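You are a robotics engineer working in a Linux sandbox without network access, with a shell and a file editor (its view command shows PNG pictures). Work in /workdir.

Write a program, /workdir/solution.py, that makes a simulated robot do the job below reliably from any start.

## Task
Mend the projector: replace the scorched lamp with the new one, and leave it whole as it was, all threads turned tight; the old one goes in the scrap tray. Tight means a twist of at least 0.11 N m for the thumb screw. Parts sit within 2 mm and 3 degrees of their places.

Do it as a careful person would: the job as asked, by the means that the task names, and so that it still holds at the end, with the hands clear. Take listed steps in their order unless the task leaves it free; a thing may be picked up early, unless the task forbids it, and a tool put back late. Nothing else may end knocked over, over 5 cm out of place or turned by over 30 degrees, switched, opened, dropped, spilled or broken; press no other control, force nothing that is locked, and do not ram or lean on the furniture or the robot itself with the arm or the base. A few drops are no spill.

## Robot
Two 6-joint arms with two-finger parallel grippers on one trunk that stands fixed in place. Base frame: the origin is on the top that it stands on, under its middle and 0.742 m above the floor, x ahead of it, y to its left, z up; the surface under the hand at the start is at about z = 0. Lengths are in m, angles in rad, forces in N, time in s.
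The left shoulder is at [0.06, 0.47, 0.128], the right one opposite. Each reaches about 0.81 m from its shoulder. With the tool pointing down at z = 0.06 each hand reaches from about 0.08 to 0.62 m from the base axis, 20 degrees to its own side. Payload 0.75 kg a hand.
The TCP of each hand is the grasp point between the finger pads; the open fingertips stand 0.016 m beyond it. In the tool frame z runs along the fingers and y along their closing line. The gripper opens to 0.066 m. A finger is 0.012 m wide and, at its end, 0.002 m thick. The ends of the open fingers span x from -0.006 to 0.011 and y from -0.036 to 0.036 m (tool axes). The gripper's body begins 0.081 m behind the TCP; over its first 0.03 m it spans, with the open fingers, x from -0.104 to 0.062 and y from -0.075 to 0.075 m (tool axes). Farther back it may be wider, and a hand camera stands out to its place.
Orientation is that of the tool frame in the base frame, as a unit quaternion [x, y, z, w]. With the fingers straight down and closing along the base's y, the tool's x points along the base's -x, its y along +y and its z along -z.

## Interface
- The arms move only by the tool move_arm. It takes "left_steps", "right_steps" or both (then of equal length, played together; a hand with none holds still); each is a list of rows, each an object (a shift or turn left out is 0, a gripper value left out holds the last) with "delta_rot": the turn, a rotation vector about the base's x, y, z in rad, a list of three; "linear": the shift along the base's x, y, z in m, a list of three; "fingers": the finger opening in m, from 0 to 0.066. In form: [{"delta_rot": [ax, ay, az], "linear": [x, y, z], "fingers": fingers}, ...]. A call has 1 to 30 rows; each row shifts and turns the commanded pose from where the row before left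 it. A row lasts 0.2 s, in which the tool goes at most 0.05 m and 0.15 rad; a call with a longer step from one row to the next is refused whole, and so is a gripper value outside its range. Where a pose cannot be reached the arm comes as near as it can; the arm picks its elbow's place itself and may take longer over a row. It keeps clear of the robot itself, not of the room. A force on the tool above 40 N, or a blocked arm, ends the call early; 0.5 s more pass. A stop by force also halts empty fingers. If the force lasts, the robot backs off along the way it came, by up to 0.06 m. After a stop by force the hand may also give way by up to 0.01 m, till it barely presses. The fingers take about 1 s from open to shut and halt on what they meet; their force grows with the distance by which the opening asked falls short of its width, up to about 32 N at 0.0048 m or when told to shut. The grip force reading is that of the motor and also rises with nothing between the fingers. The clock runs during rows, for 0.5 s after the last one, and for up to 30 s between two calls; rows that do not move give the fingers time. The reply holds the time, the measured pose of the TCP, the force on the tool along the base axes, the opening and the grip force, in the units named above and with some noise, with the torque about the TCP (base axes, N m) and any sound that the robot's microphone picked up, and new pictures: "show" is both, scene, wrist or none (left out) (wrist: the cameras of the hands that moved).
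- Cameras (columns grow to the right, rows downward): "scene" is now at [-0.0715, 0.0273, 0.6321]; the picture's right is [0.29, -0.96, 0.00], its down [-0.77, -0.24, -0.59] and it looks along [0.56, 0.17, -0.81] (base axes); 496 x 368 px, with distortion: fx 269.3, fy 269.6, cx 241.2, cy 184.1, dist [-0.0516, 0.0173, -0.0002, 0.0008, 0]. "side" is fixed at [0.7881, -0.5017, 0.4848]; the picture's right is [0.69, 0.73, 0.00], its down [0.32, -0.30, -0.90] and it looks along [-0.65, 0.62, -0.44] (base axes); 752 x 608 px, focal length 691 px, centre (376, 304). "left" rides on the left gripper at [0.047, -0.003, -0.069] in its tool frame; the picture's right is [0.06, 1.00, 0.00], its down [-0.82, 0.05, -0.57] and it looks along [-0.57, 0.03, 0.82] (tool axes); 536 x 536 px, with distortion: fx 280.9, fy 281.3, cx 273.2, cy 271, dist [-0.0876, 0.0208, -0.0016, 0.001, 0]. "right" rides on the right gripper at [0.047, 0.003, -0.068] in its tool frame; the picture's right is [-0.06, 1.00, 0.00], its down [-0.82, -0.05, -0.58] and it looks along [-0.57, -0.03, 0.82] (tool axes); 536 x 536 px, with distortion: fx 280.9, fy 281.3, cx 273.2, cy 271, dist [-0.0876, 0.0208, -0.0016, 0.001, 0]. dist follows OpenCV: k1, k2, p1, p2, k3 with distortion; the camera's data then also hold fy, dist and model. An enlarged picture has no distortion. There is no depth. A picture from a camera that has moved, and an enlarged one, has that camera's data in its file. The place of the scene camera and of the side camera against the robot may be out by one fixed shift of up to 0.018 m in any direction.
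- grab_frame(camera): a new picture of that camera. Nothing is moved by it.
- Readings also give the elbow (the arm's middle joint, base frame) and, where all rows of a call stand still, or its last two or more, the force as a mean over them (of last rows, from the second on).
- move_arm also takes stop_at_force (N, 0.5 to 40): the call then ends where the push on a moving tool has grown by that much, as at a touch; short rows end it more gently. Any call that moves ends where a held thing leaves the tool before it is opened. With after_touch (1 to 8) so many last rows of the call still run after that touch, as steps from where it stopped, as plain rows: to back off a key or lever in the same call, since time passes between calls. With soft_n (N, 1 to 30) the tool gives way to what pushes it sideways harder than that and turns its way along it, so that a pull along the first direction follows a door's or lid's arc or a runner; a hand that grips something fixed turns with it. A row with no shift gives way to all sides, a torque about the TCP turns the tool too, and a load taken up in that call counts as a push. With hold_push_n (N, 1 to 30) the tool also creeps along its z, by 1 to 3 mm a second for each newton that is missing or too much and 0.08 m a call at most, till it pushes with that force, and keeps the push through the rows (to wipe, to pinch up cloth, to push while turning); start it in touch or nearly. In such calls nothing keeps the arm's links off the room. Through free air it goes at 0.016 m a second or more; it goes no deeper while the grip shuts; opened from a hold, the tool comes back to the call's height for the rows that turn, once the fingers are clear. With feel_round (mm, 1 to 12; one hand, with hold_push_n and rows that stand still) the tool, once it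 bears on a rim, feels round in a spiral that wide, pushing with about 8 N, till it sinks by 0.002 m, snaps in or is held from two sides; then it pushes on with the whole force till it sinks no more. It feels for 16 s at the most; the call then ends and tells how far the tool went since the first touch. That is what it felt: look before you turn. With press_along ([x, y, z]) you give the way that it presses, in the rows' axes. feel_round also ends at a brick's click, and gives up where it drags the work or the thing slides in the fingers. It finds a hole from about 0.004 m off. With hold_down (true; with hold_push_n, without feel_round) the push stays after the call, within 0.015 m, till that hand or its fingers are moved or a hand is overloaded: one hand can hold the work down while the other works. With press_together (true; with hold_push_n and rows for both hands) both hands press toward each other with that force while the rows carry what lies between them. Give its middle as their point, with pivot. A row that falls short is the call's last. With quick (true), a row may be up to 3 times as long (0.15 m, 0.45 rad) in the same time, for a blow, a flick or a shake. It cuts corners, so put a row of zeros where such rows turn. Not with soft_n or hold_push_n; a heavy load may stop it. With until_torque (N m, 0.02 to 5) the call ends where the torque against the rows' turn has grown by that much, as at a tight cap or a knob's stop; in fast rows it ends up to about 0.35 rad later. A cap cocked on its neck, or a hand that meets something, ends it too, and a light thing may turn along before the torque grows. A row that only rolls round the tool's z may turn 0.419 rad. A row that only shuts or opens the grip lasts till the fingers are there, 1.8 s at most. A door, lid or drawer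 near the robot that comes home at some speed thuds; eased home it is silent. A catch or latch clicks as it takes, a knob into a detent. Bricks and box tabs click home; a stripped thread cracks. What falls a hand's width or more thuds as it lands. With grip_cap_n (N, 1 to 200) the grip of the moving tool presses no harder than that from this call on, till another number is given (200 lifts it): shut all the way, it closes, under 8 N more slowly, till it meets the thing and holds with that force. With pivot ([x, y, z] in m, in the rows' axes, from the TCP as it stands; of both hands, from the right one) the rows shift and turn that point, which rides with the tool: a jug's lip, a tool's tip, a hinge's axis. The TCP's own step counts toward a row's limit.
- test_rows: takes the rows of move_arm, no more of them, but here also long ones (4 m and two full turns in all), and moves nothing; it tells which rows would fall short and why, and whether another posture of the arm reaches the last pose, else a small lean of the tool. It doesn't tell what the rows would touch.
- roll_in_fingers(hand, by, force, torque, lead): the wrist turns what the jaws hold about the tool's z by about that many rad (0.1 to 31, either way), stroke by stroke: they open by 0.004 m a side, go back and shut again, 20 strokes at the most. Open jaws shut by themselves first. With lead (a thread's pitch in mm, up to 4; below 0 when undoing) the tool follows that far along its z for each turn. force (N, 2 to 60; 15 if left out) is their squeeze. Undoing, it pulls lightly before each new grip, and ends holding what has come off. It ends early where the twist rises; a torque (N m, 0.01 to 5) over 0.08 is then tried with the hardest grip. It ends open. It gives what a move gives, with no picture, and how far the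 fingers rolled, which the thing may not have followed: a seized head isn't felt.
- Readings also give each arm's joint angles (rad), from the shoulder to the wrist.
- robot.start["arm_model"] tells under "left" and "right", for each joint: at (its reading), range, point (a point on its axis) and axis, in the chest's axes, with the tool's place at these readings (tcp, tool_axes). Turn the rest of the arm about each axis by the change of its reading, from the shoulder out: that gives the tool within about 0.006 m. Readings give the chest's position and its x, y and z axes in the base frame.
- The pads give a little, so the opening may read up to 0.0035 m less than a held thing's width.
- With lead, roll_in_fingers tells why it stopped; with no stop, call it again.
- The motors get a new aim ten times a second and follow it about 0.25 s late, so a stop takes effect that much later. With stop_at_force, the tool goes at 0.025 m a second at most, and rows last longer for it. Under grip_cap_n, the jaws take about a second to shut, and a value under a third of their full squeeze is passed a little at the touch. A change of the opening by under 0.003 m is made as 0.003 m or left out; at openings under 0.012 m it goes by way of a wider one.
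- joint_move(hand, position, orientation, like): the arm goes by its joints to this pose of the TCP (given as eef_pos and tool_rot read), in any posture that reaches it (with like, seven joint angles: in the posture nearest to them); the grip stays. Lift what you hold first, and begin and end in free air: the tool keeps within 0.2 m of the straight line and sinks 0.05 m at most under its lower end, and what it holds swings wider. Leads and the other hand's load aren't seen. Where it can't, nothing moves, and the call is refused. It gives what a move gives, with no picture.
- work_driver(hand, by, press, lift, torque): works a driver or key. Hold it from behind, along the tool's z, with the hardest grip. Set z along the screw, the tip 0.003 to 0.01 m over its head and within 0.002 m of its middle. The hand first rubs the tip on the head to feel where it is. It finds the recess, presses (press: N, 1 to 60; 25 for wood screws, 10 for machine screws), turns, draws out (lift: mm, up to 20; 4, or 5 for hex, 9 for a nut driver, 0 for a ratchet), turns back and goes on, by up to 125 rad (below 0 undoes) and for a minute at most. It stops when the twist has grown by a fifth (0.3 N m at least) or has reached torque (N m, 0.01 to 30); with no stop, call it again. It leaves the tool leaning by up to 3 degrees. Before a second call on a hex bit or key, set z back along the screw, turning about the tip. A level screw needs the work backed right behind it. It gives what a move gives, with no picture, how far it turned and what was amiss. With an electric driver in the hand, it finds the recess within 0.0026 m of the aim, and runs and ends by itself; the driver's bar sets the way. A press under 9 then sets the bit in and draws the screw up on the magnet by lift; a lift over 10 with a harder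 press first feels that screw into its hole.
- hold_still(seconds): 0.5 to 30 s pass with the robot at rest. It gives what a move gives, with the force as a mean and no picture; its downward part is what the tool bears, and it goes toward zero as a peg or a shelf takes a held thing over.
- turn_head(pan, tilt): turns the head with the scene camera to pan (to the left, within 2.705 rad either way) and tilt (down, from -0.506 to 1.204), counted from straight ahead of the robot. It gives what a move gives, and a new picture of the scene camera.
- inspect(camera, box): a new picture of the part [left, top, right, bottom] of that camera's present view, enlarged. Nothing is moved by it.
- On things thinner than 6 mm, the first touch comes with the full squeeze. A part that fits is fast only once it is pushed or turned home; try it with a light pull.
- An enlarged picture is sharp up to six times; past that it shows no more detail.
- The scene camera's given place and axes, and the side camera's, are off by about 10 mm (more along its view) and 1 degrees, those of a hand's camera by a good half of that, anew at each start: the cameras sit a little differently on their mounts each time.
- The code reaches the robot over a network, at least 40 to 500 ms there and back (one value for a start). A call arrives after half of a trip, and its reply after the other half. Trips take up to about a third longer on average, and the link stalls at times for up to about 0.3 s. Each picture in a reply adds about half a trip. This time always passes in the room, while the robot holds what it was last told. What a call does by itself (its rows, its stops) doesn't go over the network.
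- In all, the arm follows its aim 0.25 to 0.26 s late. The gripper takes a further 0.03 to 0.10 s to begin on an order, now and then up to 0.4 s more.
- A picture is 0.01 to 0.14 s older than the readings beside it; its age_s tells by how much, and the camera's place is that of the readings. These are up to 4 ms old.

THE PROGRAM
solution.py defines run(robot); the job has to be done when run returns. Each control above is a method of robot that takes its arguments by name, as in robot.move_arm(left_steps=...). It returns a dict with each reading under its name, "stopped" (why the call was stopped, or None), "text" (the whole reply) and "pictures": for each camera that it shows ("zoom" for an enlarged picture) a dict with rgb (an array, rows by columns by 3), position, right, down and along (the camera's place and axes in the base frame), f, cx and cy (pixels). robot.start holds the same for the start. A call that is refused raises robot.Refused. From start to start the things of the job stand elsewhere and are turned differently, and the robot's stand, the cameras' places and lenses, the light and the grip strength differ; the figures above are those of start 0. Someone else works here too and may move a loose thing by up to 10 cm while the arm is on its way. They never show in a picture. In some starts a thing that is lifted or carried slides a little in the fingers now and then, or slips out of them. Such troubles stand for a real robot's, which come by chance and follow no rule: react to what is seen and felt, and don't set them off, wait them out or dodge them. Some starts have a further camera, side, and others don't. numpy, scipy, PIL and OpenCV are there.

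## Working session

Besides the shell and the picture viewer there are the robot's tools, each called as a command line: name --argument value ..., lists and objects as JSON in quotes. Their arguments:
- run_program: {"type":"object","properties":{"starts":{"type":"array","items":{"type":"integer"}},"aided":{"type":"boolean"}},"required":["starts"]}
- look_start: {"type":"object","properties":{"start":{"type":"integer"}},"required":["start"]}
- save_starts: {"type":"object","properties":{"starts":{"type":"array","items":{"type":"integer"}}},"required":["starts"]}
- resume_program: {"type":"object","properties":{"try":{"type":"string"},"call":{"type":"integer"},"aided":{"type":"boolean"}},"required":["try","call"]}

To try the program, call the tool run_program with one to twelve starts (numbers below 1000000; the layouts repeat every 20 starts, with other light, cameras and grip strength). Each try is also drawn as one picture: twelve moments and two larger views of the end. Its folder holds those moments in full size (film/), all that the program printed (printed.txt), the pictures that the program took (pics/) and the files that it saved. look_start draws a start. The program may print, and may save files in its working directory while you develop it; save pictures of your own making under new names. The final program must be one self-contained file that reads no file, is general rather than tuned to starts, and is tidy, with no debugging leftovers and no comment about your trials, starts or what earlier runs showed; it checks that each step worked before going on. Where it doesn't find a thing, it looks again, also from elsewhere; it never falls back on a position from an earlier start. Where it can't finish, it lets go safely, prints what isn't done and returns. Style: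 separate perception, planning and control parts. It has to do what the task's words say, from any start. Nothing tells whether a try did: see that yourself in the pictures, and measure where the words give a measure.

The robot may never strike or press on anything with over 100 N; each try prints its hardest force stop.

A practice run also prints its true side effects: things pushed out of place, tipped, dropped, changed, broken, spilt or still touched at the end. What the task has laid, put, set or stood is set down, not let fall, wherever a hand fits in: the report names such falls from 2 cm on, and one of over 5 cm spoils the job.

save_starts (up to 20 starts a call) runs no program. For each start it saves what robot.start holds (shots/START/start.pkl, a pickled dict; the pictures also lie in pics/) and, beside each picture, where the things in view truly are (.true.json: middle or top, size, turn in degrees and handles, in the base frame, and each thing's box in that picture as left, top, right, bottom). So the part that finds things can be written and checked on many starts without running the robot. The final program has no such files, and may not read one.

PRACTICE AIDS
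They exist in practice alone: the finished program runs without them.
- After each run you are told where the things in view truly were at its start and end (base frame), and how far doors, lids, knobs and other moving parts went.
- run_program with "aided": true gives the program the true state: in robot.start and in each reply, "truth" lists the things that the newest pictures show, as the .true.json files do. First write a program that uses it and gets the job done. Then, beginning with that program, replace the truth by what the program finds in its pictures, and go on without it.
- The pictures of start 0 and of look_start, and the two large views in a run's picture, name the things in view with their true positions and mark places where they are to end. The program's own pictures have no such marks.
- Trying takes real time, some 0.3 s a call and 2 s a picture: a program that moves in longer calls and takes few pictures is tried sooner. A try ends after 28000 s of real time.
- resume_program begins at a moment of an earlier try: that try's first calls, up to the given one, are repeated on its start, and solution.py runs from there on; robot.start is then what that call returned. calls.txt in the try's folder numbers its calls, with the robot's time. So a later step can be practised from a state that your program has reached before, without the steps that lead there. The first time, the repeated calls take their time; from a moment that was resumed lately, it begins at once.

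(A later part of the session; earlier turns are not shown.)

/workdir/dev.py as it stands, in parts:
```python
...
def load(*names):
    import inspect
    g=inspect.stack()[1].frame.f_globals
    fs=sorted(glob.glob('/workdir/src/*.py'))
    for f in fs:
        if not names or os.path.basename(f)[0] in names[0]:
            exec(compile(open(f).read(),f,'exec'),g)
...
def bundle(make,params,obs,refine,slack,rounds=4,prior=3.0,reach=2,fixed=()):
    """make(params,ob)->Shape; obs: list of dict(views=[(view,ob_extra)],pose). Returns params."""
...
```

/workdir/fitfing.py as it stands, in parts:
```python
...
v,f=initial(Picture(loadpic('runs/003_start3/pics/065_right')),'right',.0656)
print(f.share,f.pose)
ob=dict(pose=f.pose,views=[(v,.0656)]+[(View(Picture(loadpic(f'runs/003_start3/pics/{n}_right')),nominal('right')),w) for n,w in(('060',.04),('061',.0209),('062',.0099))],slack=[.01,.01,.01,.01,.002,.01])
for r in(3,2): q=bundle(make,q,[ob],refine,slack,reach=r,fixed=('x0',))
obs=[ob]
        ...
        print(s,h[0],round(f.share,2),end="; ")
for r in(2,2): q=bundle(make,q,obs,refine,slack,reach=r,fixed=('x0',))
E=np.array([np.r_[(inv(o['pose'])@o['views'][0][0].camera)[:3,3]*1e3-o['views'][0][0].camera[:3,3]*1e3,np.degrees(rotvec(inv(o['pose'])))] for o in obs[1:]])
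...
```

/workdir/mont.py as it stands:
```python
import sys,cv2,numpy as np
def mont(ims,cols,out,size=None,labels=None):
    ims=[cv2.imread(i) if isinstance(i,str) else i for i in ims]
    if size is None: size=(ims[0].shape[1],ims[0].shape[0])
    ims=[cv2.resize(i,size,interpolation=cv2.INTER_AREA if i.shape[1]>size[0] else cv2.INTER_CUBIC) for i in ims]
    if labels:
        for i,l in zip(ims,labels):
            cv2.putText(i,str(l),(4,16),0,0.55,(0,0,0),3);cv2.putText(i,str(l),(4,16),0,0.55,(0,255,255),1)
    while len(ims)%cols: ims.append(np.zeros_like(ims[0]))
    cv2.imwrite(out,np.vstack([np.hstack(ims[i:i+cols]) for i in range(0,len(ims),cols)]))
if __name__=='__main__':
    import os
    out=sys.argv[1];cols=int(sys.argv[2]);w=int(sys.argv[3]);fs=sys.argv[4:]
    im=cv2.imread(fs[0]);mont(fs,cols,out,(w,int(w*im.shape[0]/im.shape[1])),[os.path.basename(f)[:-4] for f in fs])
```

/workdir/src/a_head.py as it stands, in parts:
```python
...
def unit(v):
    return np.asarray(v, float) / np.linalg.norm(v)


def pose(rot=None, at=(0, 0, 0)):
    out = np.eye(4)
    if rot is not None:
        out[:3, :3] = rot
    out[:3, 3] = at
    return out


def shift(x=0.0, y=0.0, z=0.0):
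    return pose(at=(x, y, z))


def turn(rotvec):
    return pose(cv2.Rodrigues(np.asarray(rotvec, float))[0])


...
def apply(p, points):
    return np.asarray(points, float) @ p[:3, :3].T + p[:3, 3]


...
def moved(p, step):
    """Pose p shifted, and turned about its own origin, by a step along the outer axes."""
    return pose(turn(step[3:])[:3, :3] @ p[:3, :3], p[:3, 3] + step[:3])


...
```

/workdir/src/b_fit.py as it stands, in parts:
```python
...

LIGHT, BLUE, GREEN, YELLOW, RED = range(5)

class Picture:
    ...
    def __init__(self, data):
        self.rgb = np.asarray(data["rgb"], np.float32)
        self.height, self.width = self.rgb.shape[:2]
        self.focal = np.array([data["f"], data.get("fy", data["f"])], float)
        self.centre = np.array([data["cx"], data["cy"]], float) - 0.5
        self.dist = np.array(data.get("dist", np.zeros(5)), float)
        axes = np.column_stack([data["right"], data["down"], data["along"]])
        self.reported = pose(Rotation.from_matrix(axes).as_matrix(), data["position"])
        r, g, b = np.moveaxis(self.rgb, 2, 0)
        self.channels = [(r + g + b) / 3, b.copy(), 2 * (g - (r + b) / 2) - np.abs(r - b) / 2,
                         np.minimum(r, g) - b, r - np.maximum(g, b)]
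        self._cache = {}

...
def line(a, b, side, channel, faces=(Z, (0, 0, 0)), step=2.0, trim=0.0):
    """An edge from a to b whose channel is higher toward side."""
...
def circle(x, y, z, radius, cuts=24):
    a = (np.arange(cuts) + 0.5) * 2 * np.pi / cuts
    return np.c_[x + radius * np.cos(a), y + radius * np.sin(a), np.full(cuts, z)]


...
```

View /workdir/v/a.png

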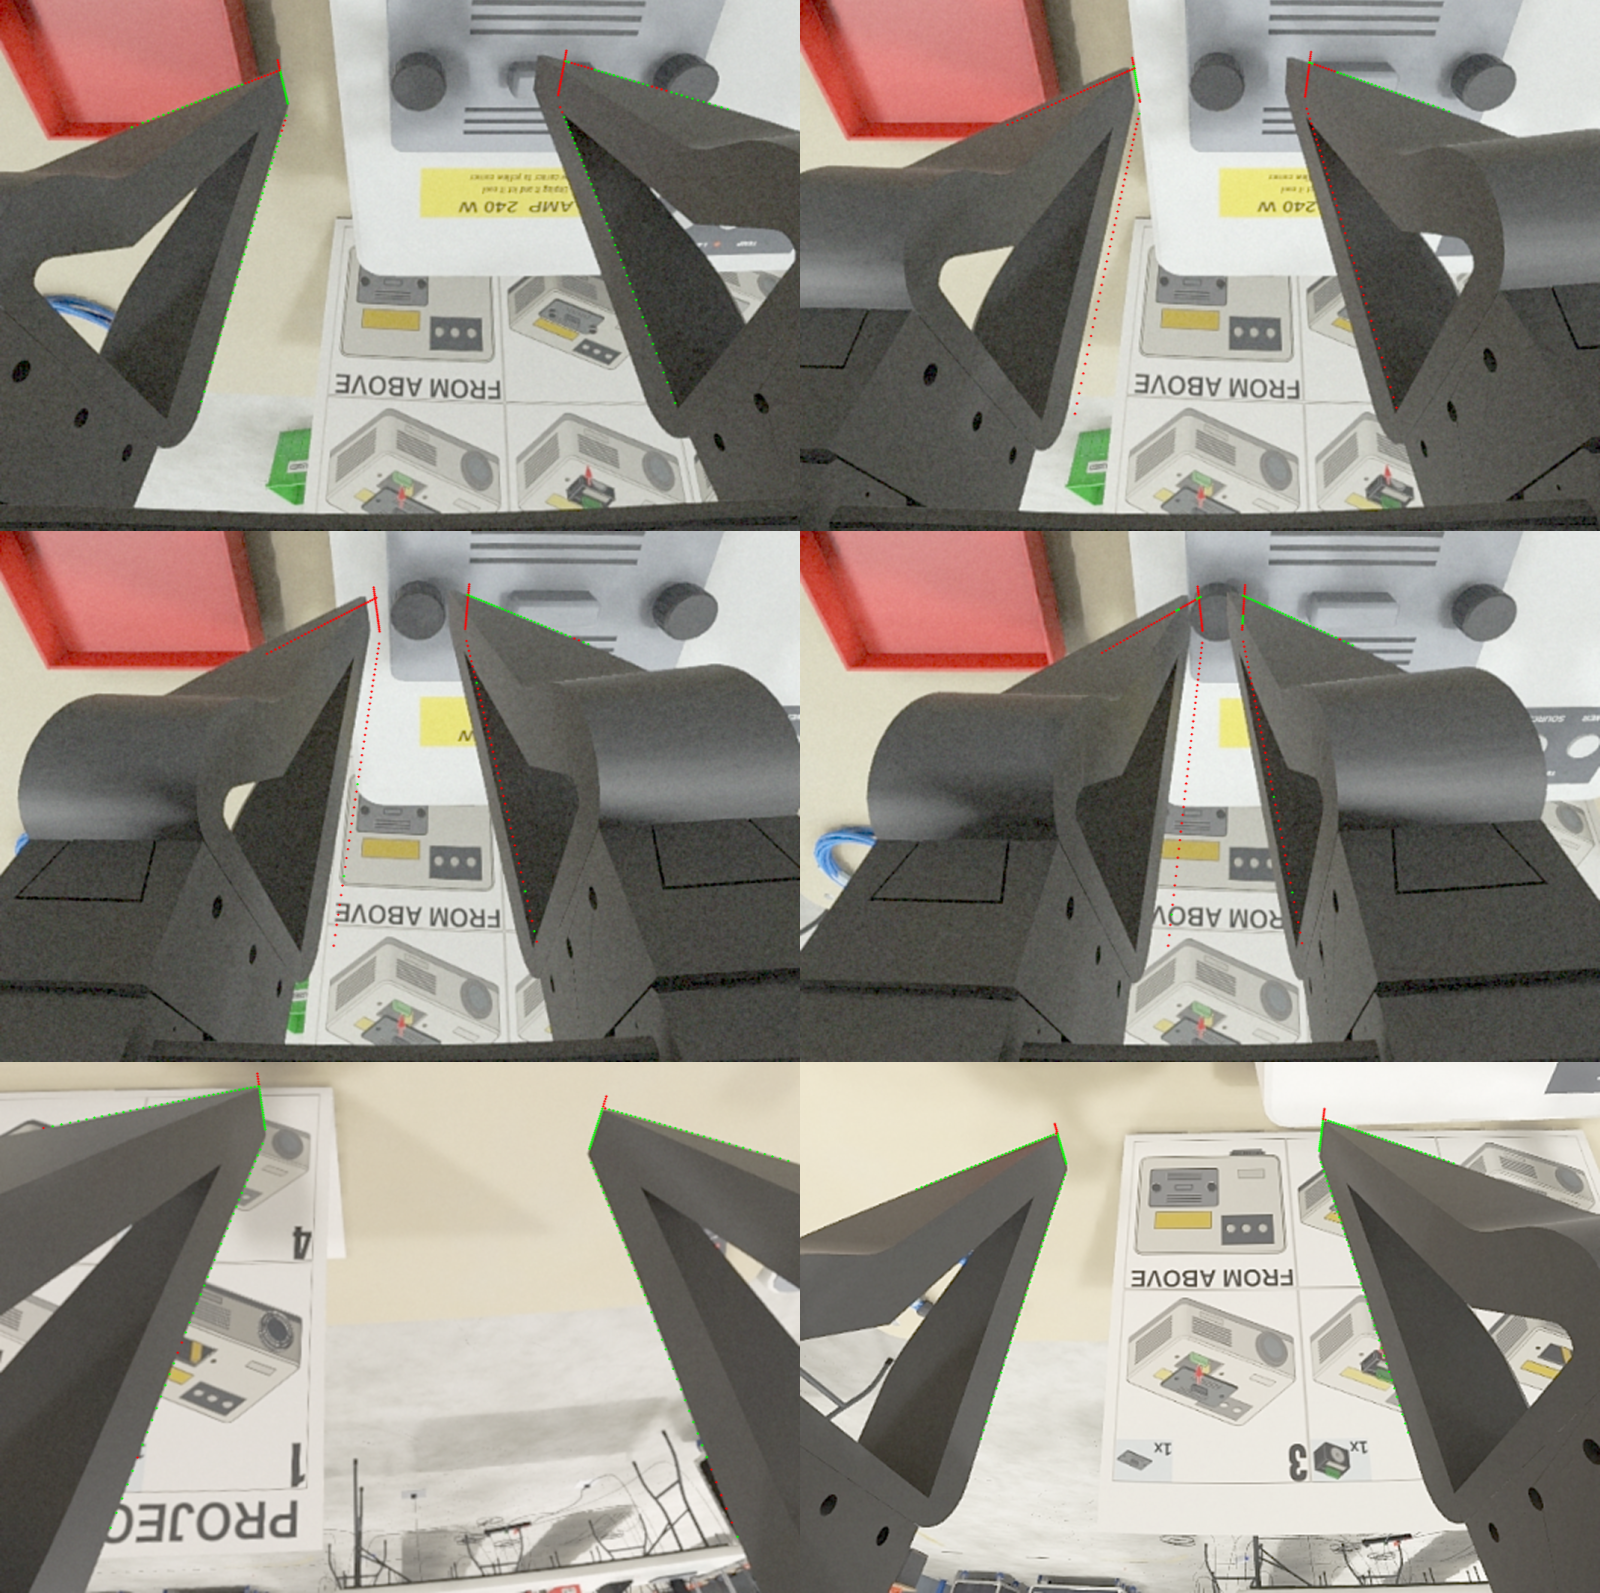

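```bash
cd /workdir; python3 - <<'E'
s=open('src/b_fit.py').read()
s=s.replace("LIGHT, BLUE, GREEN, YELLOW, RED = range(5)","LIGHT, STARK, BLUE, GREEN, YELLOW, RED = range(6)  # STARK: brightness, damped so that only strong edges count")
s=s.replace("[(r + g + b) / 3, b.copy(),","[(r + g + b) / 3, (r + g + b) / 18, b.copy(),")
open('src/b_fit.py','w').write(s)
s=open('fitfing.py').read()
s=s.replace("LIGHT","STARK").replace("print(f.share,f.pose)","print(f.share,f.pose[:3,3],v.camera[:3,3]-np.array([50.47,2.886,-80.59])*1e-3)")
s=s.replace("for r in(2,2): q=bundle(make,q,obs,refine,slack,reach=r,fixed=('x0',))","print()\nfor r in(2,2): q=bundle(make,q,obs,refine,slack,reach=r,fixed=('x0','ax','bz'))")
s=s.replace("for r in(3,2): q=bundle(make,q,[ob],refine,slack,reach=r,fixed=('x0',))","for r in(3,2): q=bundle(make,q,[ob],refine,slack,reach=r,fixed=('x0','ax','bz'),prior=1)")
open('fitfing.py','w').write(s)
E
python3 fitfing.py
```

```text
0.558200168149534 [-0.0036 -0.      0.0149] [-0.0035  0.0001  0.0119]
rms 0.167 ay=0.07(0.09) by=-0.05(0.04) cx=-27.97(0.25) cy=6.56(0.05) a2x=5.94(0.20) a2y=2.42(0.35) ox=12.44(0.18) oy=18.06(0.28)
rms 0.144 ay=0.08(0.09) by=-0.04(0.04) cx=-27.87(0.26) cy=6.54(0.06) a2x=6.02(0.20) a2y=2.27(0.36) ox=12.47(0.18) oy=18.04(0.28)
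0 l 0.81; 0 r 0.97; 1 l 0.79; 1 r 0.89; 2 l 0.67; 2 r 0.9; 3 l 0.9; 3 r 0.94; 4 l 0.82; 4 r 0.94; 5 l 0.95; 5 r 0.96; 6 l 0.92; 6 r 0.89; 7 l 0.93; 7 r 0.9; 8 l 0.79; 8 r 0.98; 9 l 0.94; 9 r 0.96; 10 l 0.77; 10 r 0.94; 11 l 0.89; 11 r 0.9; 12 l 0.86; 12 r 0.88; 13 l 0.78; 13 r 0.96; 14 l 0.85; 14 r 0.97; 15 l 0.98; 15 r 0.92; 16 l 0.89; 16 r 0.89; 17 l 0.86; 17 r 0.7; 18 l 0.89; 18 r 0.77; 19 l 0.96; 19 r 0.95; 
rms 0.103 ay=0.10(0.04) by=-0.04(0.03) cx=-27.82(0.15) cy=6.55(0.04) a2x=5.94(0.07) a2y=2.69(0.20) ox=12.69(0.07) oy=17.57(0.17)
rms 0.103 ay=0.10(0.04) by=-0.04(0.03) cx=-27.82(0.15) cy=6.54(0.04) a2x=5.94(0.07) a2y=2.70(0.20) ox=12.70(0.07) oy=17.56(0.17)
[-3.5861 -0.1512  0.7107 -0.146   0.0873 -0.1681] [5.1268 3.628  5.6708 0.4929 0.3597 0.3373]
[-1.5381  1.2399 -3.2313  0.2648  0.1587  0.2017] [3.9448 3.1588 6.7837 0.3183 0.2601 0.3763]
[0.3896 2.8446 0.4534] [3.4679 3.0591 7.4575]
```

View /workdir/v/a.png

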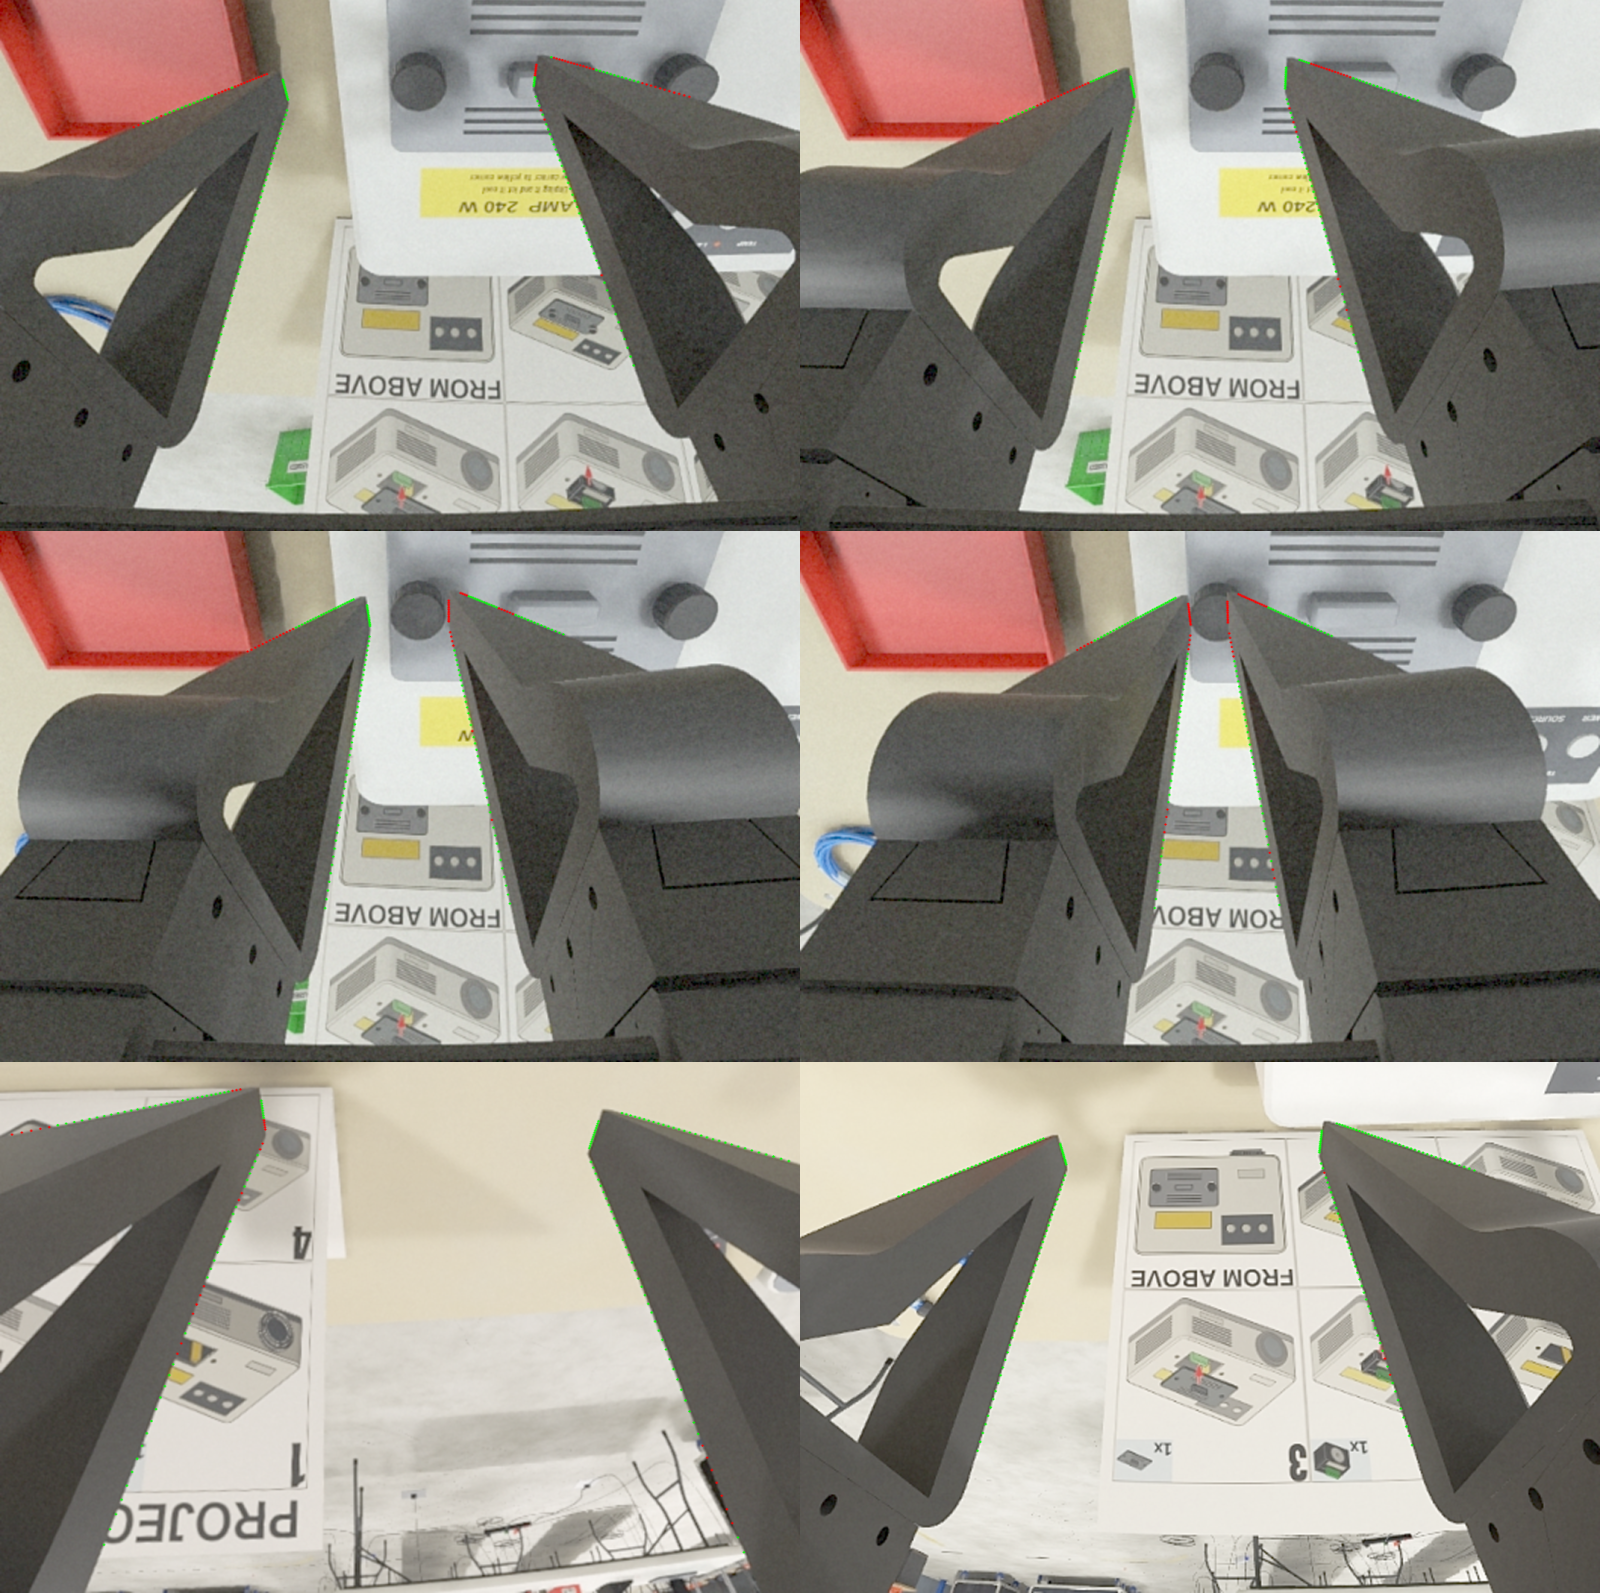

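```bash
cd /workdir
cat > solution.py <<'E'
import sys,pickle
sys.path.insert(0,'/workdir')
from dev import *
load('ab')
def run(robot):
    rng=np.random.default_rng(0)
    log=[];r=robot.start
    cmd={h:pose(Rotation.from_quat(r[h+'_tool_rot']).as_matrix(),r[h+'_eef_pos']) for h in('left','right')}
    def rec(r,tag): log.append(dict(tag=tag,cmd={h:c.copy() for h,c in cmd.items()},r={k:v for k,v in r.items() if k!='text'}))
    rec(r,'start')
    def go(tag,show=None,n=None,**t):
        g={h:gap(cmd[h],p) for h,p in t.items()}
        n=n or max(int(max(np.linalg.norm(s[:3])/.03,np.linalg.norm(s[3:])/.12))+1 for s in g.values())
        kw={h+'_steps':[dict(linear=list(s[:3]/n),delta_rot=list(s[3:]/n))]*n+[{},{}] for h,s in g.items()}
        if show: kw['show']=show
        r=robot.move_arm(**kw);cmd.update(t);rec(r,tag)
        if r['stopped']: print(tag,r['stopped'])
    def down(x,y,z,yaw,lean=0): return shift(x,y,z)@turn(Z*np.radians(yaw))@turn(Y*(np.pi+np.radians(lean)))
    c=[t for t in r['truth'] if t['name']=='lamp cover'][0]['centre']
    go('a',left=down(.3,.36,.25,0),right=down(.3,-.36,.25,0))
    for h,s in(('left',1),('right',-1)):
        x,y=c[0],c[1]+s*.056
        for z,yaw in[(.22,0),(.18,0),(.15,0),(.15,s*40),(.15,0),(.15,-s*45),(.15,-s*90),(.15,-s*135),(.15,-s*180),(.15,-s*135),(.15,-s*90),(.15,-s*45),(.2,-s*90)]:
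            go('pic','wrist',**{h:down(x,y,z,yaw)})
        for yy,z,lean in[(y,.2,20),(c[1],.17,20),(c[1],.2,35),(y,.17,0),(y+s*.03,.17,-15)]:
            go('pic','wrist',**{h:down(x,yy,z,-s*90,lean)})
        base=down(x,y,.17,-s*45)
        for k in range(40):
            go('rand','wrist' if k%8==0 else None,**{h:moved(base,rng.normal(size=6)*[.005,.005,.005,.015,.015,.015])})
        go('a',**{h:down(x,y,.25,0)})
        go('a',**{h:down(.3,s*.36,.25,0)})
    rec(robot.inspect(camera='scene',box=[0,0,496,368]),'scene')
    pickle.dump(log,open('log.pkl','wb'))
E
```

```text
(no output)
```

run_program --starts '[3,17]' --aided true

```text
start 3: the program ran to its end; ended at 198 s after 122 calls; force stops 0; side effects: none; picture: runs/004_start3/film.png
truly, at the start (base frame, m): lamp cover middle [0.221, -0.002, 0.115], turned -90.0 degrees; new lamp middle [0.271, 0.329, 0.03], turned 171.0 degrees; thumb screw middle [0.221, 0.054, 0.113], turned -90.0 degrees; thumb screw middle [0.221, -0.058, 0.113], turned -90.0 degrees; scrap tray top [0.24, -0.26, 0.004], turned -90.0 degrees; white projector middle [0.251, 0.05, 0.054], turned -90.0 degrees; scrap tray middle [0.24, -0.26, 0.014], turned -90.0 degrees; leaflet middle [0.513, 0.073, 0.133], turned -93.0 degrees
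truly, at the end (base frame, m): lamp cover middle [0.221, -0.002, 0.115], turned -90.0 degrees; new lamp middle [0.271, 0.329, 0.03], turned 171.0 degrees; thumb screw middle [0.221, 0.054, 0.113], turned -90.0 degrees; thumb screw middle [0.221, -0.058, 0.113], turned -90.0 degrees; scrap tray top [0.24, -0.26, 0.004], turned -90.0 degrees; scrap tray middle [0.24, -0.26, 0.014], turned -90.0 degrees; white projector middle [0.251, 0.05, 0.054], turned -90.0 degrees; leaflet middle [0.513, 0.073, 0.133], turned -93.0 degrees; coiled network cable middle [0.61, -0.47, 0.01], turned -50.0 degrees

start 17: the program ran to its end; ended at 197 s after 122 calls; force stops 0; side effects: none; picture: runs/004_start17/film.png
truly, at the start (base frame, m): lamp cover middle [0.221, -0.002, 0.115], turned -90.0 degrees; new lamp middle [0.302, 0.304, 0.03], turned 26.0 degrees; thumb screw middle [0.221, 0.054, 0.113], turned -90.0 degrees; thumb screw middle [0.221, -0.058, 0.113], turned -90.0 degrees; scrap tray top [0.24, -0.26, 0.004], turned -90.0 degrees; white projector middle [0.251, 0.05, 0.054], turned -90.0 degrees; leaflet middle [0.513, 0.046, 0.133], turned -91.0 degrees; scrap tray middle [0.24, -0.26, 0.014], turned -90.0 degrees
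truly, at the end (base frame, m): lamp cover middle [0.221, -0.002, 0.115], turned -90.0 degrees; new lamp middle [0.302, 0.304, 0.03], turned 26.0 degrees; thumb screw middle [0.221, 0.054, 0.113], turned -90.0 degrees; thumb screw middle [0.221, -0.058, 0.113], turned -90.0 degrees; scrap tray top [0.24, -0.26, 0.004], turned -90.0 degrees; scrap tray middle [0.24, -0.26, 0.014], turned -90.0 degrees; white projector middle [0.251, 0.05, 0.054], turned -90.0 degrees; coiled network cable middle [0.61, -0.47, 0.01], turned -50.0 degrees; leaflet middle [0.513, 0.046, 0.133], turned -91.0 degrees
```

```bash
cd /workdir; cat runs/004*/printed.txt; cat > src/d_kin.py <<'E'


# ----------------------------------------------------------------------------------------------
# Planning: arm kinematics
# ----------------------------------------------------------------------------------------------

class Kinematics:
    """The six turning joints of one arm, from the model that the robot tells."""

    def __init__(self, model, chest):
        self.used = [i for i, axis in enumerate(model["axis"]) if np.any(axis)]
        self.at = np.array(model["at"])[self.used]
        self.range = np.array(model["range"])[self.used]
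        self.axes = np.array([unit(model["axis"][i]) for i in self.used])
        self.points = np.array(model["point"])[self.used] + chest
        self.tool = pose(Rotation.from_matrix(np.array(model["tool_axes"]).T).as_matrix(), model["tcp"] + chest)
        self.shoulder = self.points[1]

    def forward(self, joints):
        """The tool's pose and its Jacobian."""
        chain, axes, points = np.eye(4), [], []
        for axis, point, angle in zip(self.axes, self.points, joints - self.at):
            axes.append(chain[:3, :3] @ axis)
            points.append(apply(chain, point))
            rot = turn(axis * angle)[:3, :3]
            chain = chain @ pose(rot, point - rot @ point)
        tool = chain @ self.tool
        return tool, np.c_[np.cross(axes, tool[:3, 3] - points), axes].T

    def solve(self, target, near):
        """The joint angles next to near that give the target pose, and whether they truly do."""
        joints = np.array(near, float)
        for _ in range(40):
            tool, jacobian = self.forward(joints)
            miss = gap(tool, target)
            if np.abs(miss).max() < 1e-6:
                break
            step = np.linalg.solve(jacobian.T @ jacobian + 1e-6 * np.eye(6), jacobian.T @ miss)
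            joints = np.clip(joints + step * min(1, 0.4 / np.abs(step).max(initial=1e-9)), *self.range.T)
        return joints, np.abs(miss).max() < 1e-4
E
cat > ana1.py <<'E'
from dev import *
load('abd')
for run in('004_start3','004_start17'):
  log=pickle.load(open(f'runs/{run}/log.pkl','rb'))
  st=log[0]['r']
  for h in('left','right'):
    K=Kinematics(st['arm_model'][h],np.array([0,0,.128]))
    rows=[]
    for e in log:
        r=e['r']
        if h+'_eef_pos' not in r: continue
        q=np.array(r[h+'_joint angles'])[K.used]
        T,J=K.forward(q)
        M=pose(Rotation.from_quat(r[h+'_tool_rot']).as_matrix(),r[h+'_eef_pos'])
        qc,ok=K.solve(e['cmd'][h],q)
        tau=J.T@np.r_[r[h+'_wrist_force'],r[h+'_torque']]
        rows.append(np.r_[gap(T,M),qc-q,tau,q,ok,e['tag']=='rand'])
    rows=np.array(rows)
    act=np.r_[True,np.abs(np.diff(rows[:,18:24],axis=0)).max(1)>.003]
    R=rows[act]
    print(run,h,'fk err',R[:,:6].mean(0)*1e3,R[:,:6].std(0)*1e3,R[:,24].all())
    for j in range(6):
        a=np.polyfit(R[:,6+j],R[:,12+j],1)
        print(j,'k',a.round(2),'res',np.std(np.polyval(a,R[:,6+j])-R[:,12+j]).round(3),'dq pct',np.percentile(R[:,6+j]*1e3,[0,10,25,50,75,90,100]).round(1))
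    if run=='004_start3' and h=='right':
        d=np.diff(rows[:,18:24],axis=0)
        for k in np.flatnonzero(rows[:,25])[:22]: print((d[k-1]*1e3).round(0),(rows[k,6:12]*1e3).round(1),rows[k,12:18].round(2))
E
python3 ana1.py
```

```text
004_start3 left fk err [ 0.0075  0.0599 -0.0554  0.2138  0.0488 -0.0024] [0.264  0.2256 0.3702 1.1347 1.0479 1.1752] False
0 k [-0.71  0.02] res 0.299 dq pct [-109.6  -47.6  -44.4  -42.1   -4.6    5.5   82. ]
1 k [-0.04  0.28] res 0.578 dq pct [-55.8  -6.3   7.8 152.5 168.6 175.2 185.5]
2 k [2.29 0.59] res 2.11 dq pct [-375.6 -367.3 -357.3 -341.7  -12.     0.2  128.3]
3 k [-0.14  0.04] res 0.115 dq pct [-260.1  -16.3    2.7  120.1  126.5  131.6  257.7]
4 k [-2.06  0.55] res 1.245 dq pct [-111.3   -7.8    5.1  407.   412.6  418.3  423.1]
5 k [-0.13 -0.01] res 0.038 dq pct [-109.5  -98.5  -93.6  -85.2   -2.2    6.9  267.9]
004_start3 right fk err [ 0.0155 -0.0383 -0.0912 -0.3727  0.0113 -0.0943] [0.2749 0.2288 0.3255 1.3026 0.9733 1.03  ] False
0 k [-0.48 -0.05] res 0.285 dq pct [-109.   -47.3  -45.2  -42.     1.     6.    82.2]
1 k [1.44 0.15] res 0.776 dq pct [-22.7  -4.7   9.8 151.6 167.7 176.4 184.9]
2 k [0.09 0.09] res 2.282 dq pct [-370.5 -363.9 -356.5 -337.8   -4.     2.6   25.3]
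3 k [-0.18  0.02] res 0.137 dq pct [-263.7  -16.1   -1.2  116.1  124.9  127.9  253.8]
4 k [-1.4   0.36] res 1.327 dq pct [-119.1  -12.4    0.6  405.   411.7  417.3  422.2]
5 k [-0.08 -0.  ] res 0.035 dq pct [-108.7  -99.5  -92.4  -81.5   -4.4    5.2  262.4]
[0. 0. 0. 0. 0. 0.] [  3.5 -11.8  22.   -8.6 -12.7  -0.3] [ 0.08 -0.1  -2.16  0.04 -1.19  0.04]
[0. 0. 0. 0. 0. 0.] [  3.5 -11.8  22.   -8.6 -12.7  -0.3] [-0.   -0.17 -2.18 -0.04 -1.21  0.03]
[0. 0. 0. 0. 0. 0.] [  3.5 -11.8  22.   -8.6 -12.7  -0.3] [ 0.03  0.05 -2.14 -0.03 -1.26  0.04]
[0. 0. 0. 0. 0. 0.] [  3.5 -11.8  22.   -8.6 -12.7  -0.3] [ 0.01  0.19 -1.74 -0.06 -1.15  0.  ]
[0. 0. 0. 0. 0. 0.] [  3.5 -11.8  22.   -8.6 -12.7  -0.3] [-0.21 -0.24 -2.26 -0.17 -1.19  0.03]
[0. 0. 0. 0. 0. 0.] [  3.5 -11.8  22.   -8.6 -12.7  -0.3] [-0.11 -0.19 -2.32 -0.1  -1.24  0.03]
[0. 0. 0. 0. 0. 0.] [  3.5 -11.8  22.   -8.6 -12.7  -0.3] [ 0.02  0.01 -1.98 -0.04 -1.18  0.01]
[0. 0. 0. 0. 0. 0.] [  3.5 -11.8  22.   -8.6 -12.7  -0.3] [ 0.12  0.04 -1.94  0.08 -1.18  0.03]
[0. 0. 0. 0. 0. 0.] [  3.5 -11.8  22.   -8.6 -12.7  -0.3] [ 0.33 -0.22 -1.79  0.23 -0.94  0.04]
[0. 0. 0. 0. 0. 0.] [  3.5 -11.8  22.   -8.6 -12.7  -0.3] [ 0.02 -0.05 -2.19 -0.05 -1.22  0.01]
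[0. 0. 0. 0. 0. 0.] [  3.5 -11.8  22.   -8.6 -12.7  -0.3] [ 0.1  -0.16 -2.08  0.05 -1.09  0.  ]
[0. 0. 0. 0. 0. 0.] [  3.5 -11.8  22.   -8.6 -12.7  -0.3] [ 0.21 -0.16 -2.23  0.12 -1.19  0.03]
[0. 0. 0. 0. 0. 0.] [  3.5 -11.8  22.   -8.6 -12.7  -0.3] [ 0.11 -0.07 -2.12  0.05 -1.23  0.01]
[0. 0. 0. 0. 0. 0.] [  3.5 -11.8  22.   -8.6 -12.7  -0.3] [ 0.14 -0.2  -2.04  0.07 -1.02  0.01]
[0. 0. 0. 0. 0. 0.] [  3.5 -11.8  22.   -8.6 -12.7  -0.3] [ 0.06  0.04 -1.86 -0.04 -1.12  0.  ]
[0. 0. 0. 0. 0. 0.] [  3.5 -11.8  22.   -8.6 -12.7  -0.3] [-0.05 -0.28 -2.1  -0.08 -1.05  0.01]
[0. 0. 0. 0. 0. 0.] [  3.5 -11.8  22.   -8.6 -12.7  -0.3] [-0.09 -0.21 -2.33 -0.1  -1.27 -0.01]
[0. 0. 0. 0. 0. 0.] [  3.5 -11.8  22.   -8.6 -12.7  -0.3] [-0.02 -0.26 -2.25 -0.07 -1.18  0.  ]
[0. 0. 0. 0. 0. 0.] [  3.5 -11.8  22.   -8.6 -12.7  -0.3] [ 0.   -0.14 -2.29 -0.03 -1.26  0.03]
[0. 0. 0. 0. 0. 0.] [  3.5 -11.8  22.   -8.6 -12.7  -0.3] [ 0.13 -0.26 -2.29  0.08 -1.19  0.04]
[0. 0. 0. 0. 0. 0.] [  3.5 -11.8  22.   -8.6 -12.7  -0.3] [ 0.04  0.07 -2.07 -0.02 -1.28  0.02]
[0. 0. 0. 0. 0. 0.] [  3.5 -11.8  22.   -8.6 -12.7  -0.3] [ 0.24 -0.18 -2.15  0.17 -1.17  0.04]
004_start17 left fk err [-0.0636 -0.0162 -0.0312 -0.082  -0.1812 -0.1834] [0.311  0.2276 0.2911 1.0185 1.0895 0.9879] False
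0 k [-0.29  0.  ] res 0.258 dq pct [-107.6  -44.8  -43.1  -39.9   -1.6    5.6   84.1]
1 k [0.85 0.09] res 0.698 dq pct [-48.4 -10.5   5.9 151.3 169.5 178.3 187.6]
2 k [1.52 0.28] res 1.947 dq pct [-377.  -368.2 -357.2 -340.1   -3.1    8.1  112.2]
3 k [-0.19  0.02] res 0.115 dq pct [-262.2  -12.9    0.7  122.4  127.9  131.9  253.7]
4 k [-1.67  0.39] res 1.124 dq pct [-86.8 -13.7  -1.6 402.3 409.4 412.5 423.7]
5 k [-0.09 -0.01] res 0.031 dq pct [-114.3  -96.   -92.4  -85.1   -2.4    5.3  263.1]
004_start17 right fk err [ 0.0128 -0.0407  0.1332  0.0998 -0.0065  0.1837] [0.2904 0.2087 0.3594 1.3443 1.08   1.1555] False
0 k [-0.64 -0.03] res 0.246 dq pct [-114.1  -47.7  -44.1  -40.6   -5.1    8.1   82.4]
1 k [ 2.62 -0.05] res 0.566 dq pct [-20.7  -1.1   9.7 152.1 171.2 179.9 188.2]
2 k [-0.71 -0.18] res 1.821 dq pct [-371.4 -362.  -353.7 -336.5   -7.5    9.    28.8]
3 k [0.16 0.  ] res 0.108 dq pct [-263.7  -19.1    3.   113.   119.8  126.7  258.7]
4 k [-0.68  0.09] res 1.134 dq pct [-117.   -19.6    1.2  403.6  409.1  415.   423.4]
5 k [-0. -0.] res 0.031 dq pct [-109.7  -94.2  -89.3  -79.6   -7.6    3.6  268.6]
```

```bash
cd /workdir; python3 - <<'E'
from dev import *
load('abd')
log=pickle.load(open(f'runs/004_start3/log.pkl','rb'))
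st=log[0]['r'];h='left'
K=Kinematics(st['arm_model'][h],np.array([0,0,.128]))
for e in log[:24]:
    r=e['r']
    q=np.array(r[h+'_joint angles'])[K.used]
    T,J=K.forward(q)
    M=pose(Rotation.from_quat(r[h+'_tool_rot']).as_matrix(),r[h+'_eef_pos'])
    qc,ok=K.solve(e['cmd'][h],q)
    print(r['t'],ok,(gap(M,e['cmd'][h])*1e3).round(0),q,((qc-q)*1e3).round(0),(J.T@np.r_[r[h+'_wrist_force'],r[h+'_torque']]).round(2),{k:v for k,v in r.items() if k not in log[1]['r'] and k!='arm_model'})
E
```

```text
0.0 True [0. 0. 0. 0. 0. 0.] [0.871 0.072 1.368 0.    1.716 0.866] [-1.  1.  0.  0.  0. -0.] [ 0.2  -0.16 -0.12  0.12  0.03 -0.01] {}
2.6 True [-0.  1. -2.  4. -4.  4.] [ 0.426 -0.309  1.813  0.007  1.639  0.422] [ 4. -3. 10. -7. -8.  7.] [ 0.19  0.03 -1.93  0.11 -0.98  0.  ] {}
5.9 True [ 2. -1. -1. -0.  4.  6.] [ 1.206  0.298  1.196 -0.002  1.646  1.199] [-5.  7. -9.  3.  4.  2.] [ 0.1   0.87  2.87  0.13  1.78 -0.01] {}
7.4 True [ 2. -1. -0. -0.  4.  6.] [ 1.206  0.298  1.33  -0.002  1.513  1.201] [-5.  6. -7.  3.  2. -0.] [-0.07 -0.48 -1.08  0.1  -0.45  0.01] {}
9.0 True [ 3. -2. -4.  6.  6.  6.] [ 1.206  0.298  1.419 -0.002  1.415  1.201] [ -5.  17. -12.   3.   5.  -1.] [ 0.08 -1.09 -0.76  0.08  0.11  0.02] {}
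11.3 True [  2.  -3.   0. -12.  10.   5.] [ 1.21   0.307  1.419 -0.014  1.421  1.902] [ -9.   8. -12.  15.  -1.  -3.] [ 0.16  0.6   2.37 -0.05  1.45 -0.09] {}
13.6 True [ 2. -1.  0.  0.  8.  0.] [ 1.208  0.307  1.419 -0.007  1.412  1.21 ] [ -7.   8. -12.   8.   8. -10.] [ 0.36 -0.38 -0.27  0.08 -0.07  0.02] {}
16.2 True [ 3. -3.  0. -3. -7. -3.] [1.203 0.307 1.419 0.007 1.421 0.417] [ -2.   8. -12.  -7.  -0.  -2.] [ 0.05  0.73  2.74 -0.06  1.56 -0.  ] {}
18.7 True [  2.  -3.   1.  -7. -21.  -3.] [ 1.196  0.312  1.414  0.016  1.431 -0.377] [  5.   3.  -7. -16. -10.   7.] [-0.03  0.55  2.03 -0.13  1.16 -0.01] {}
21.3 True [  2.  -3.   0. -22. -26.  -1.] [ 1.196  0.321  1.398  0.016  1.452 -1.162] [  6.  -6.   9. -17. -32.   7.] [0.31 0.67 2.64 0.11 1.54 0.04] {}
23.8 True [  1.  -3.   0. -28. -18.  -8.] [ 1.197  0.326  1.389  0.005  1.457 -1.937] [  5. -11.  18.  -6. -38.  -4.] [ 0.23 -0.    1.25  0.17  1.04 -0.  ] {}
26.3 True [  2.  -2.   0. -23. -29.  10.] [ 1.196  0.326  1.389  0.016  1.457 -1.171] [  6. -11.  18. -17. -37.  16.] [-0.24  0.51  2.14 -0.22  1.36 -0.02] {}
28.9 True [  1.  -1.   4. -11. -23.   0.] [ 1.196  0.326  1.403  0.016  1.431 -0.379] [  5. -11.   4. -16. -10.   9.] [-0.24 -0.17 -2.25 -0.01 -1.5   0.03] {}
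31.4 True [  1.  -1.   7.  -9. -18.   0.] [1.197 0.326 1.412 0.014 1.421 0.408] [  4. -11.  -5. -14.  -0.   7.] [ 0.21 -0.17 -1.93  0.17 -1.5  -0.  ] {}
33.9 True [  1.  -1.  13. -24. -27.  -6.] [ 1.194  0.323  1.269  0.017  1.583 -0.372] [  7. -21. -10. -17.  -1.   2.] [ 0.28  1.53  0.49  0.17 -0.61 -0.03] {}
35.7 True [  1.  -2.   1.  -2. -23.  -8.] [ 1.243  0.576  0.864 -0.099  2.042 -0.356] [  7.  -1.  -3. -22.  -6.  -2.] [-0.17  0.54  2.56  0.14  2.   -0.02] {}
37.0 False [  0. -10.  -2.  -4. -26.  -2.] [ 1.269  0.867  0.422 -0.099  2.194 -0.349] [  12.  -56.  128.  -14. -111.   18.] [-0.47  1.26  2.41  0.01  2.45 -0.07] {'left hand out of reach, approached as far as the arm can': 'row 3 (row 3: joint 5 at its end (1 is at the shoulder); short by 0.01 m and 0.0 rad)'}
37.9 False [  0. -10.  28. 258. -25.  -5.] [ 1.269  0.869  0.421 -0.099  2.196 -0.349] [  37.    2.   14. -106. -124.  -17.] [ 0.09 -1.76 -1.45  0.03 -0.65 -0.06] {'left hand out of reach, approached as far as the arm can': 'row 1 (row 1: joint 5 at its end (1 is at the shoulder); short by 0.01 m and 0.087 rad)'}
40.3 True [  1. -10.  32. 241. -20.   0.] [ 1.143  0.155  1.696  0.131  1.082 -0.476] [  58.  151. -344. -131.  402.  106.] [ 0.2   0.05 -2.42  0.13 -1.58 -0.05] {}
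42.1 True [  1. -11.  30. 244. -19.   7.] [ 1.04  -0.044  2.011  0.384  0.778 -0.757] [  82.  104. -295. -260.  355.  268.] [-0.57 -0.12 -2.46  0.05 -1.32 -0.04] {}
44.7 True [  2. -13.  27. 183. 180.   4.] [ 1.248  0.133  1.705 -0.134  1.075  0.513] [ -44.  174. -365.  126.  418.  -89.] [-0.02  0.77  2.65  0.24  1.32  0.05] {}
46.0 True [  2. -10.  30. 175. 175.  -1.] [ 1.229  0.133  1.74  -0.126  1.028  0.496] [ -44.  153. -345.  125.  413.  -97.] [ 0.45 -0.33 -2.46 -0.05 -1.4  -0.03] {}
47.3 True [  1.  -9.  28. 189. 174.   1.] [ 1.272  0.133  1.74  -0.133  1.028  0.534] [ -43.  156. -341.  129.  413.  -96.] [ 0.13 -0.68 -1.53  0.04 -0.93  0.03] {}
48.5 True [  2. -13.  29. 182. 171.   8.] [ 1.241  0.133  1.721 -0.134  1.08   0.506] [ -41.  170. -361.  118.  415.  -85.] [0.26 0.46 1.74 0.23 0.8  0.04] {}
```

```bash
cd /workdir; cat > ana1.py <<'E'
from dev import *
load('abd')
ims=[]
for run in('004_start3','004_start17'):
  log=pickle.load(open(f'runs/{run}/log.pkl','rb'))
  st=log[0]['r']
  for h in('left','right'):
    K=Kinematics(st['arm_model'][h],np.array([0,0,.128]))
    L=[e for e in log if e['tag']=='rand'];L=L[:40] if h=='left' else L[40:]
    Ms=[pose(Rotation.from_quat(e['r'][h+'_tool_rot']).as_matrix(),e['r'][h+'_eef_pos']) for e in L]
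    dp=np.mean([M[:3,3]-e['cmd'][h][:3,3] for M,e in zip(Ms,L)],0)
    dR=Rotation.from_matrix([e['cmd'][h][:3,:3].T@M[:3,:3] for M,e in zip(Ms,L)]).mean().as_matrix()
    Q=np.array([np.array(e['r'][h+'_joint angles'])[K.used] for e in L])
    C=np.array([K.solve(pose(e['cmd'][h][:3,:3]@dR,e['cmd'][h][:3,3]+dp),q)[0] for e,q in zip(L,Q)])
    for j in range(6):
        im=np.full((260,300,3),255,'u1');cv2.line(im,(0,130),(300,130),(200,200,200));cv2.line(im,(150,0),(150,260),(200,200,200))
        for k in(-20,-10,10,20): cv2.line(im,(0,130+4*k),(300,130+4*k),(235,235,235))
        for a,b in zip(np.diff(Q[:,j])*1e3,(C-Q)[1:,j]*1e3): cv2.circle(im,(int(150+a*2),int(130-b*4)),2,(0,0,200),-1)
        ims.append(im)
mont(ims,6,'v/a.png')
E
python3 ana1.py
```

```text
(no output)
```

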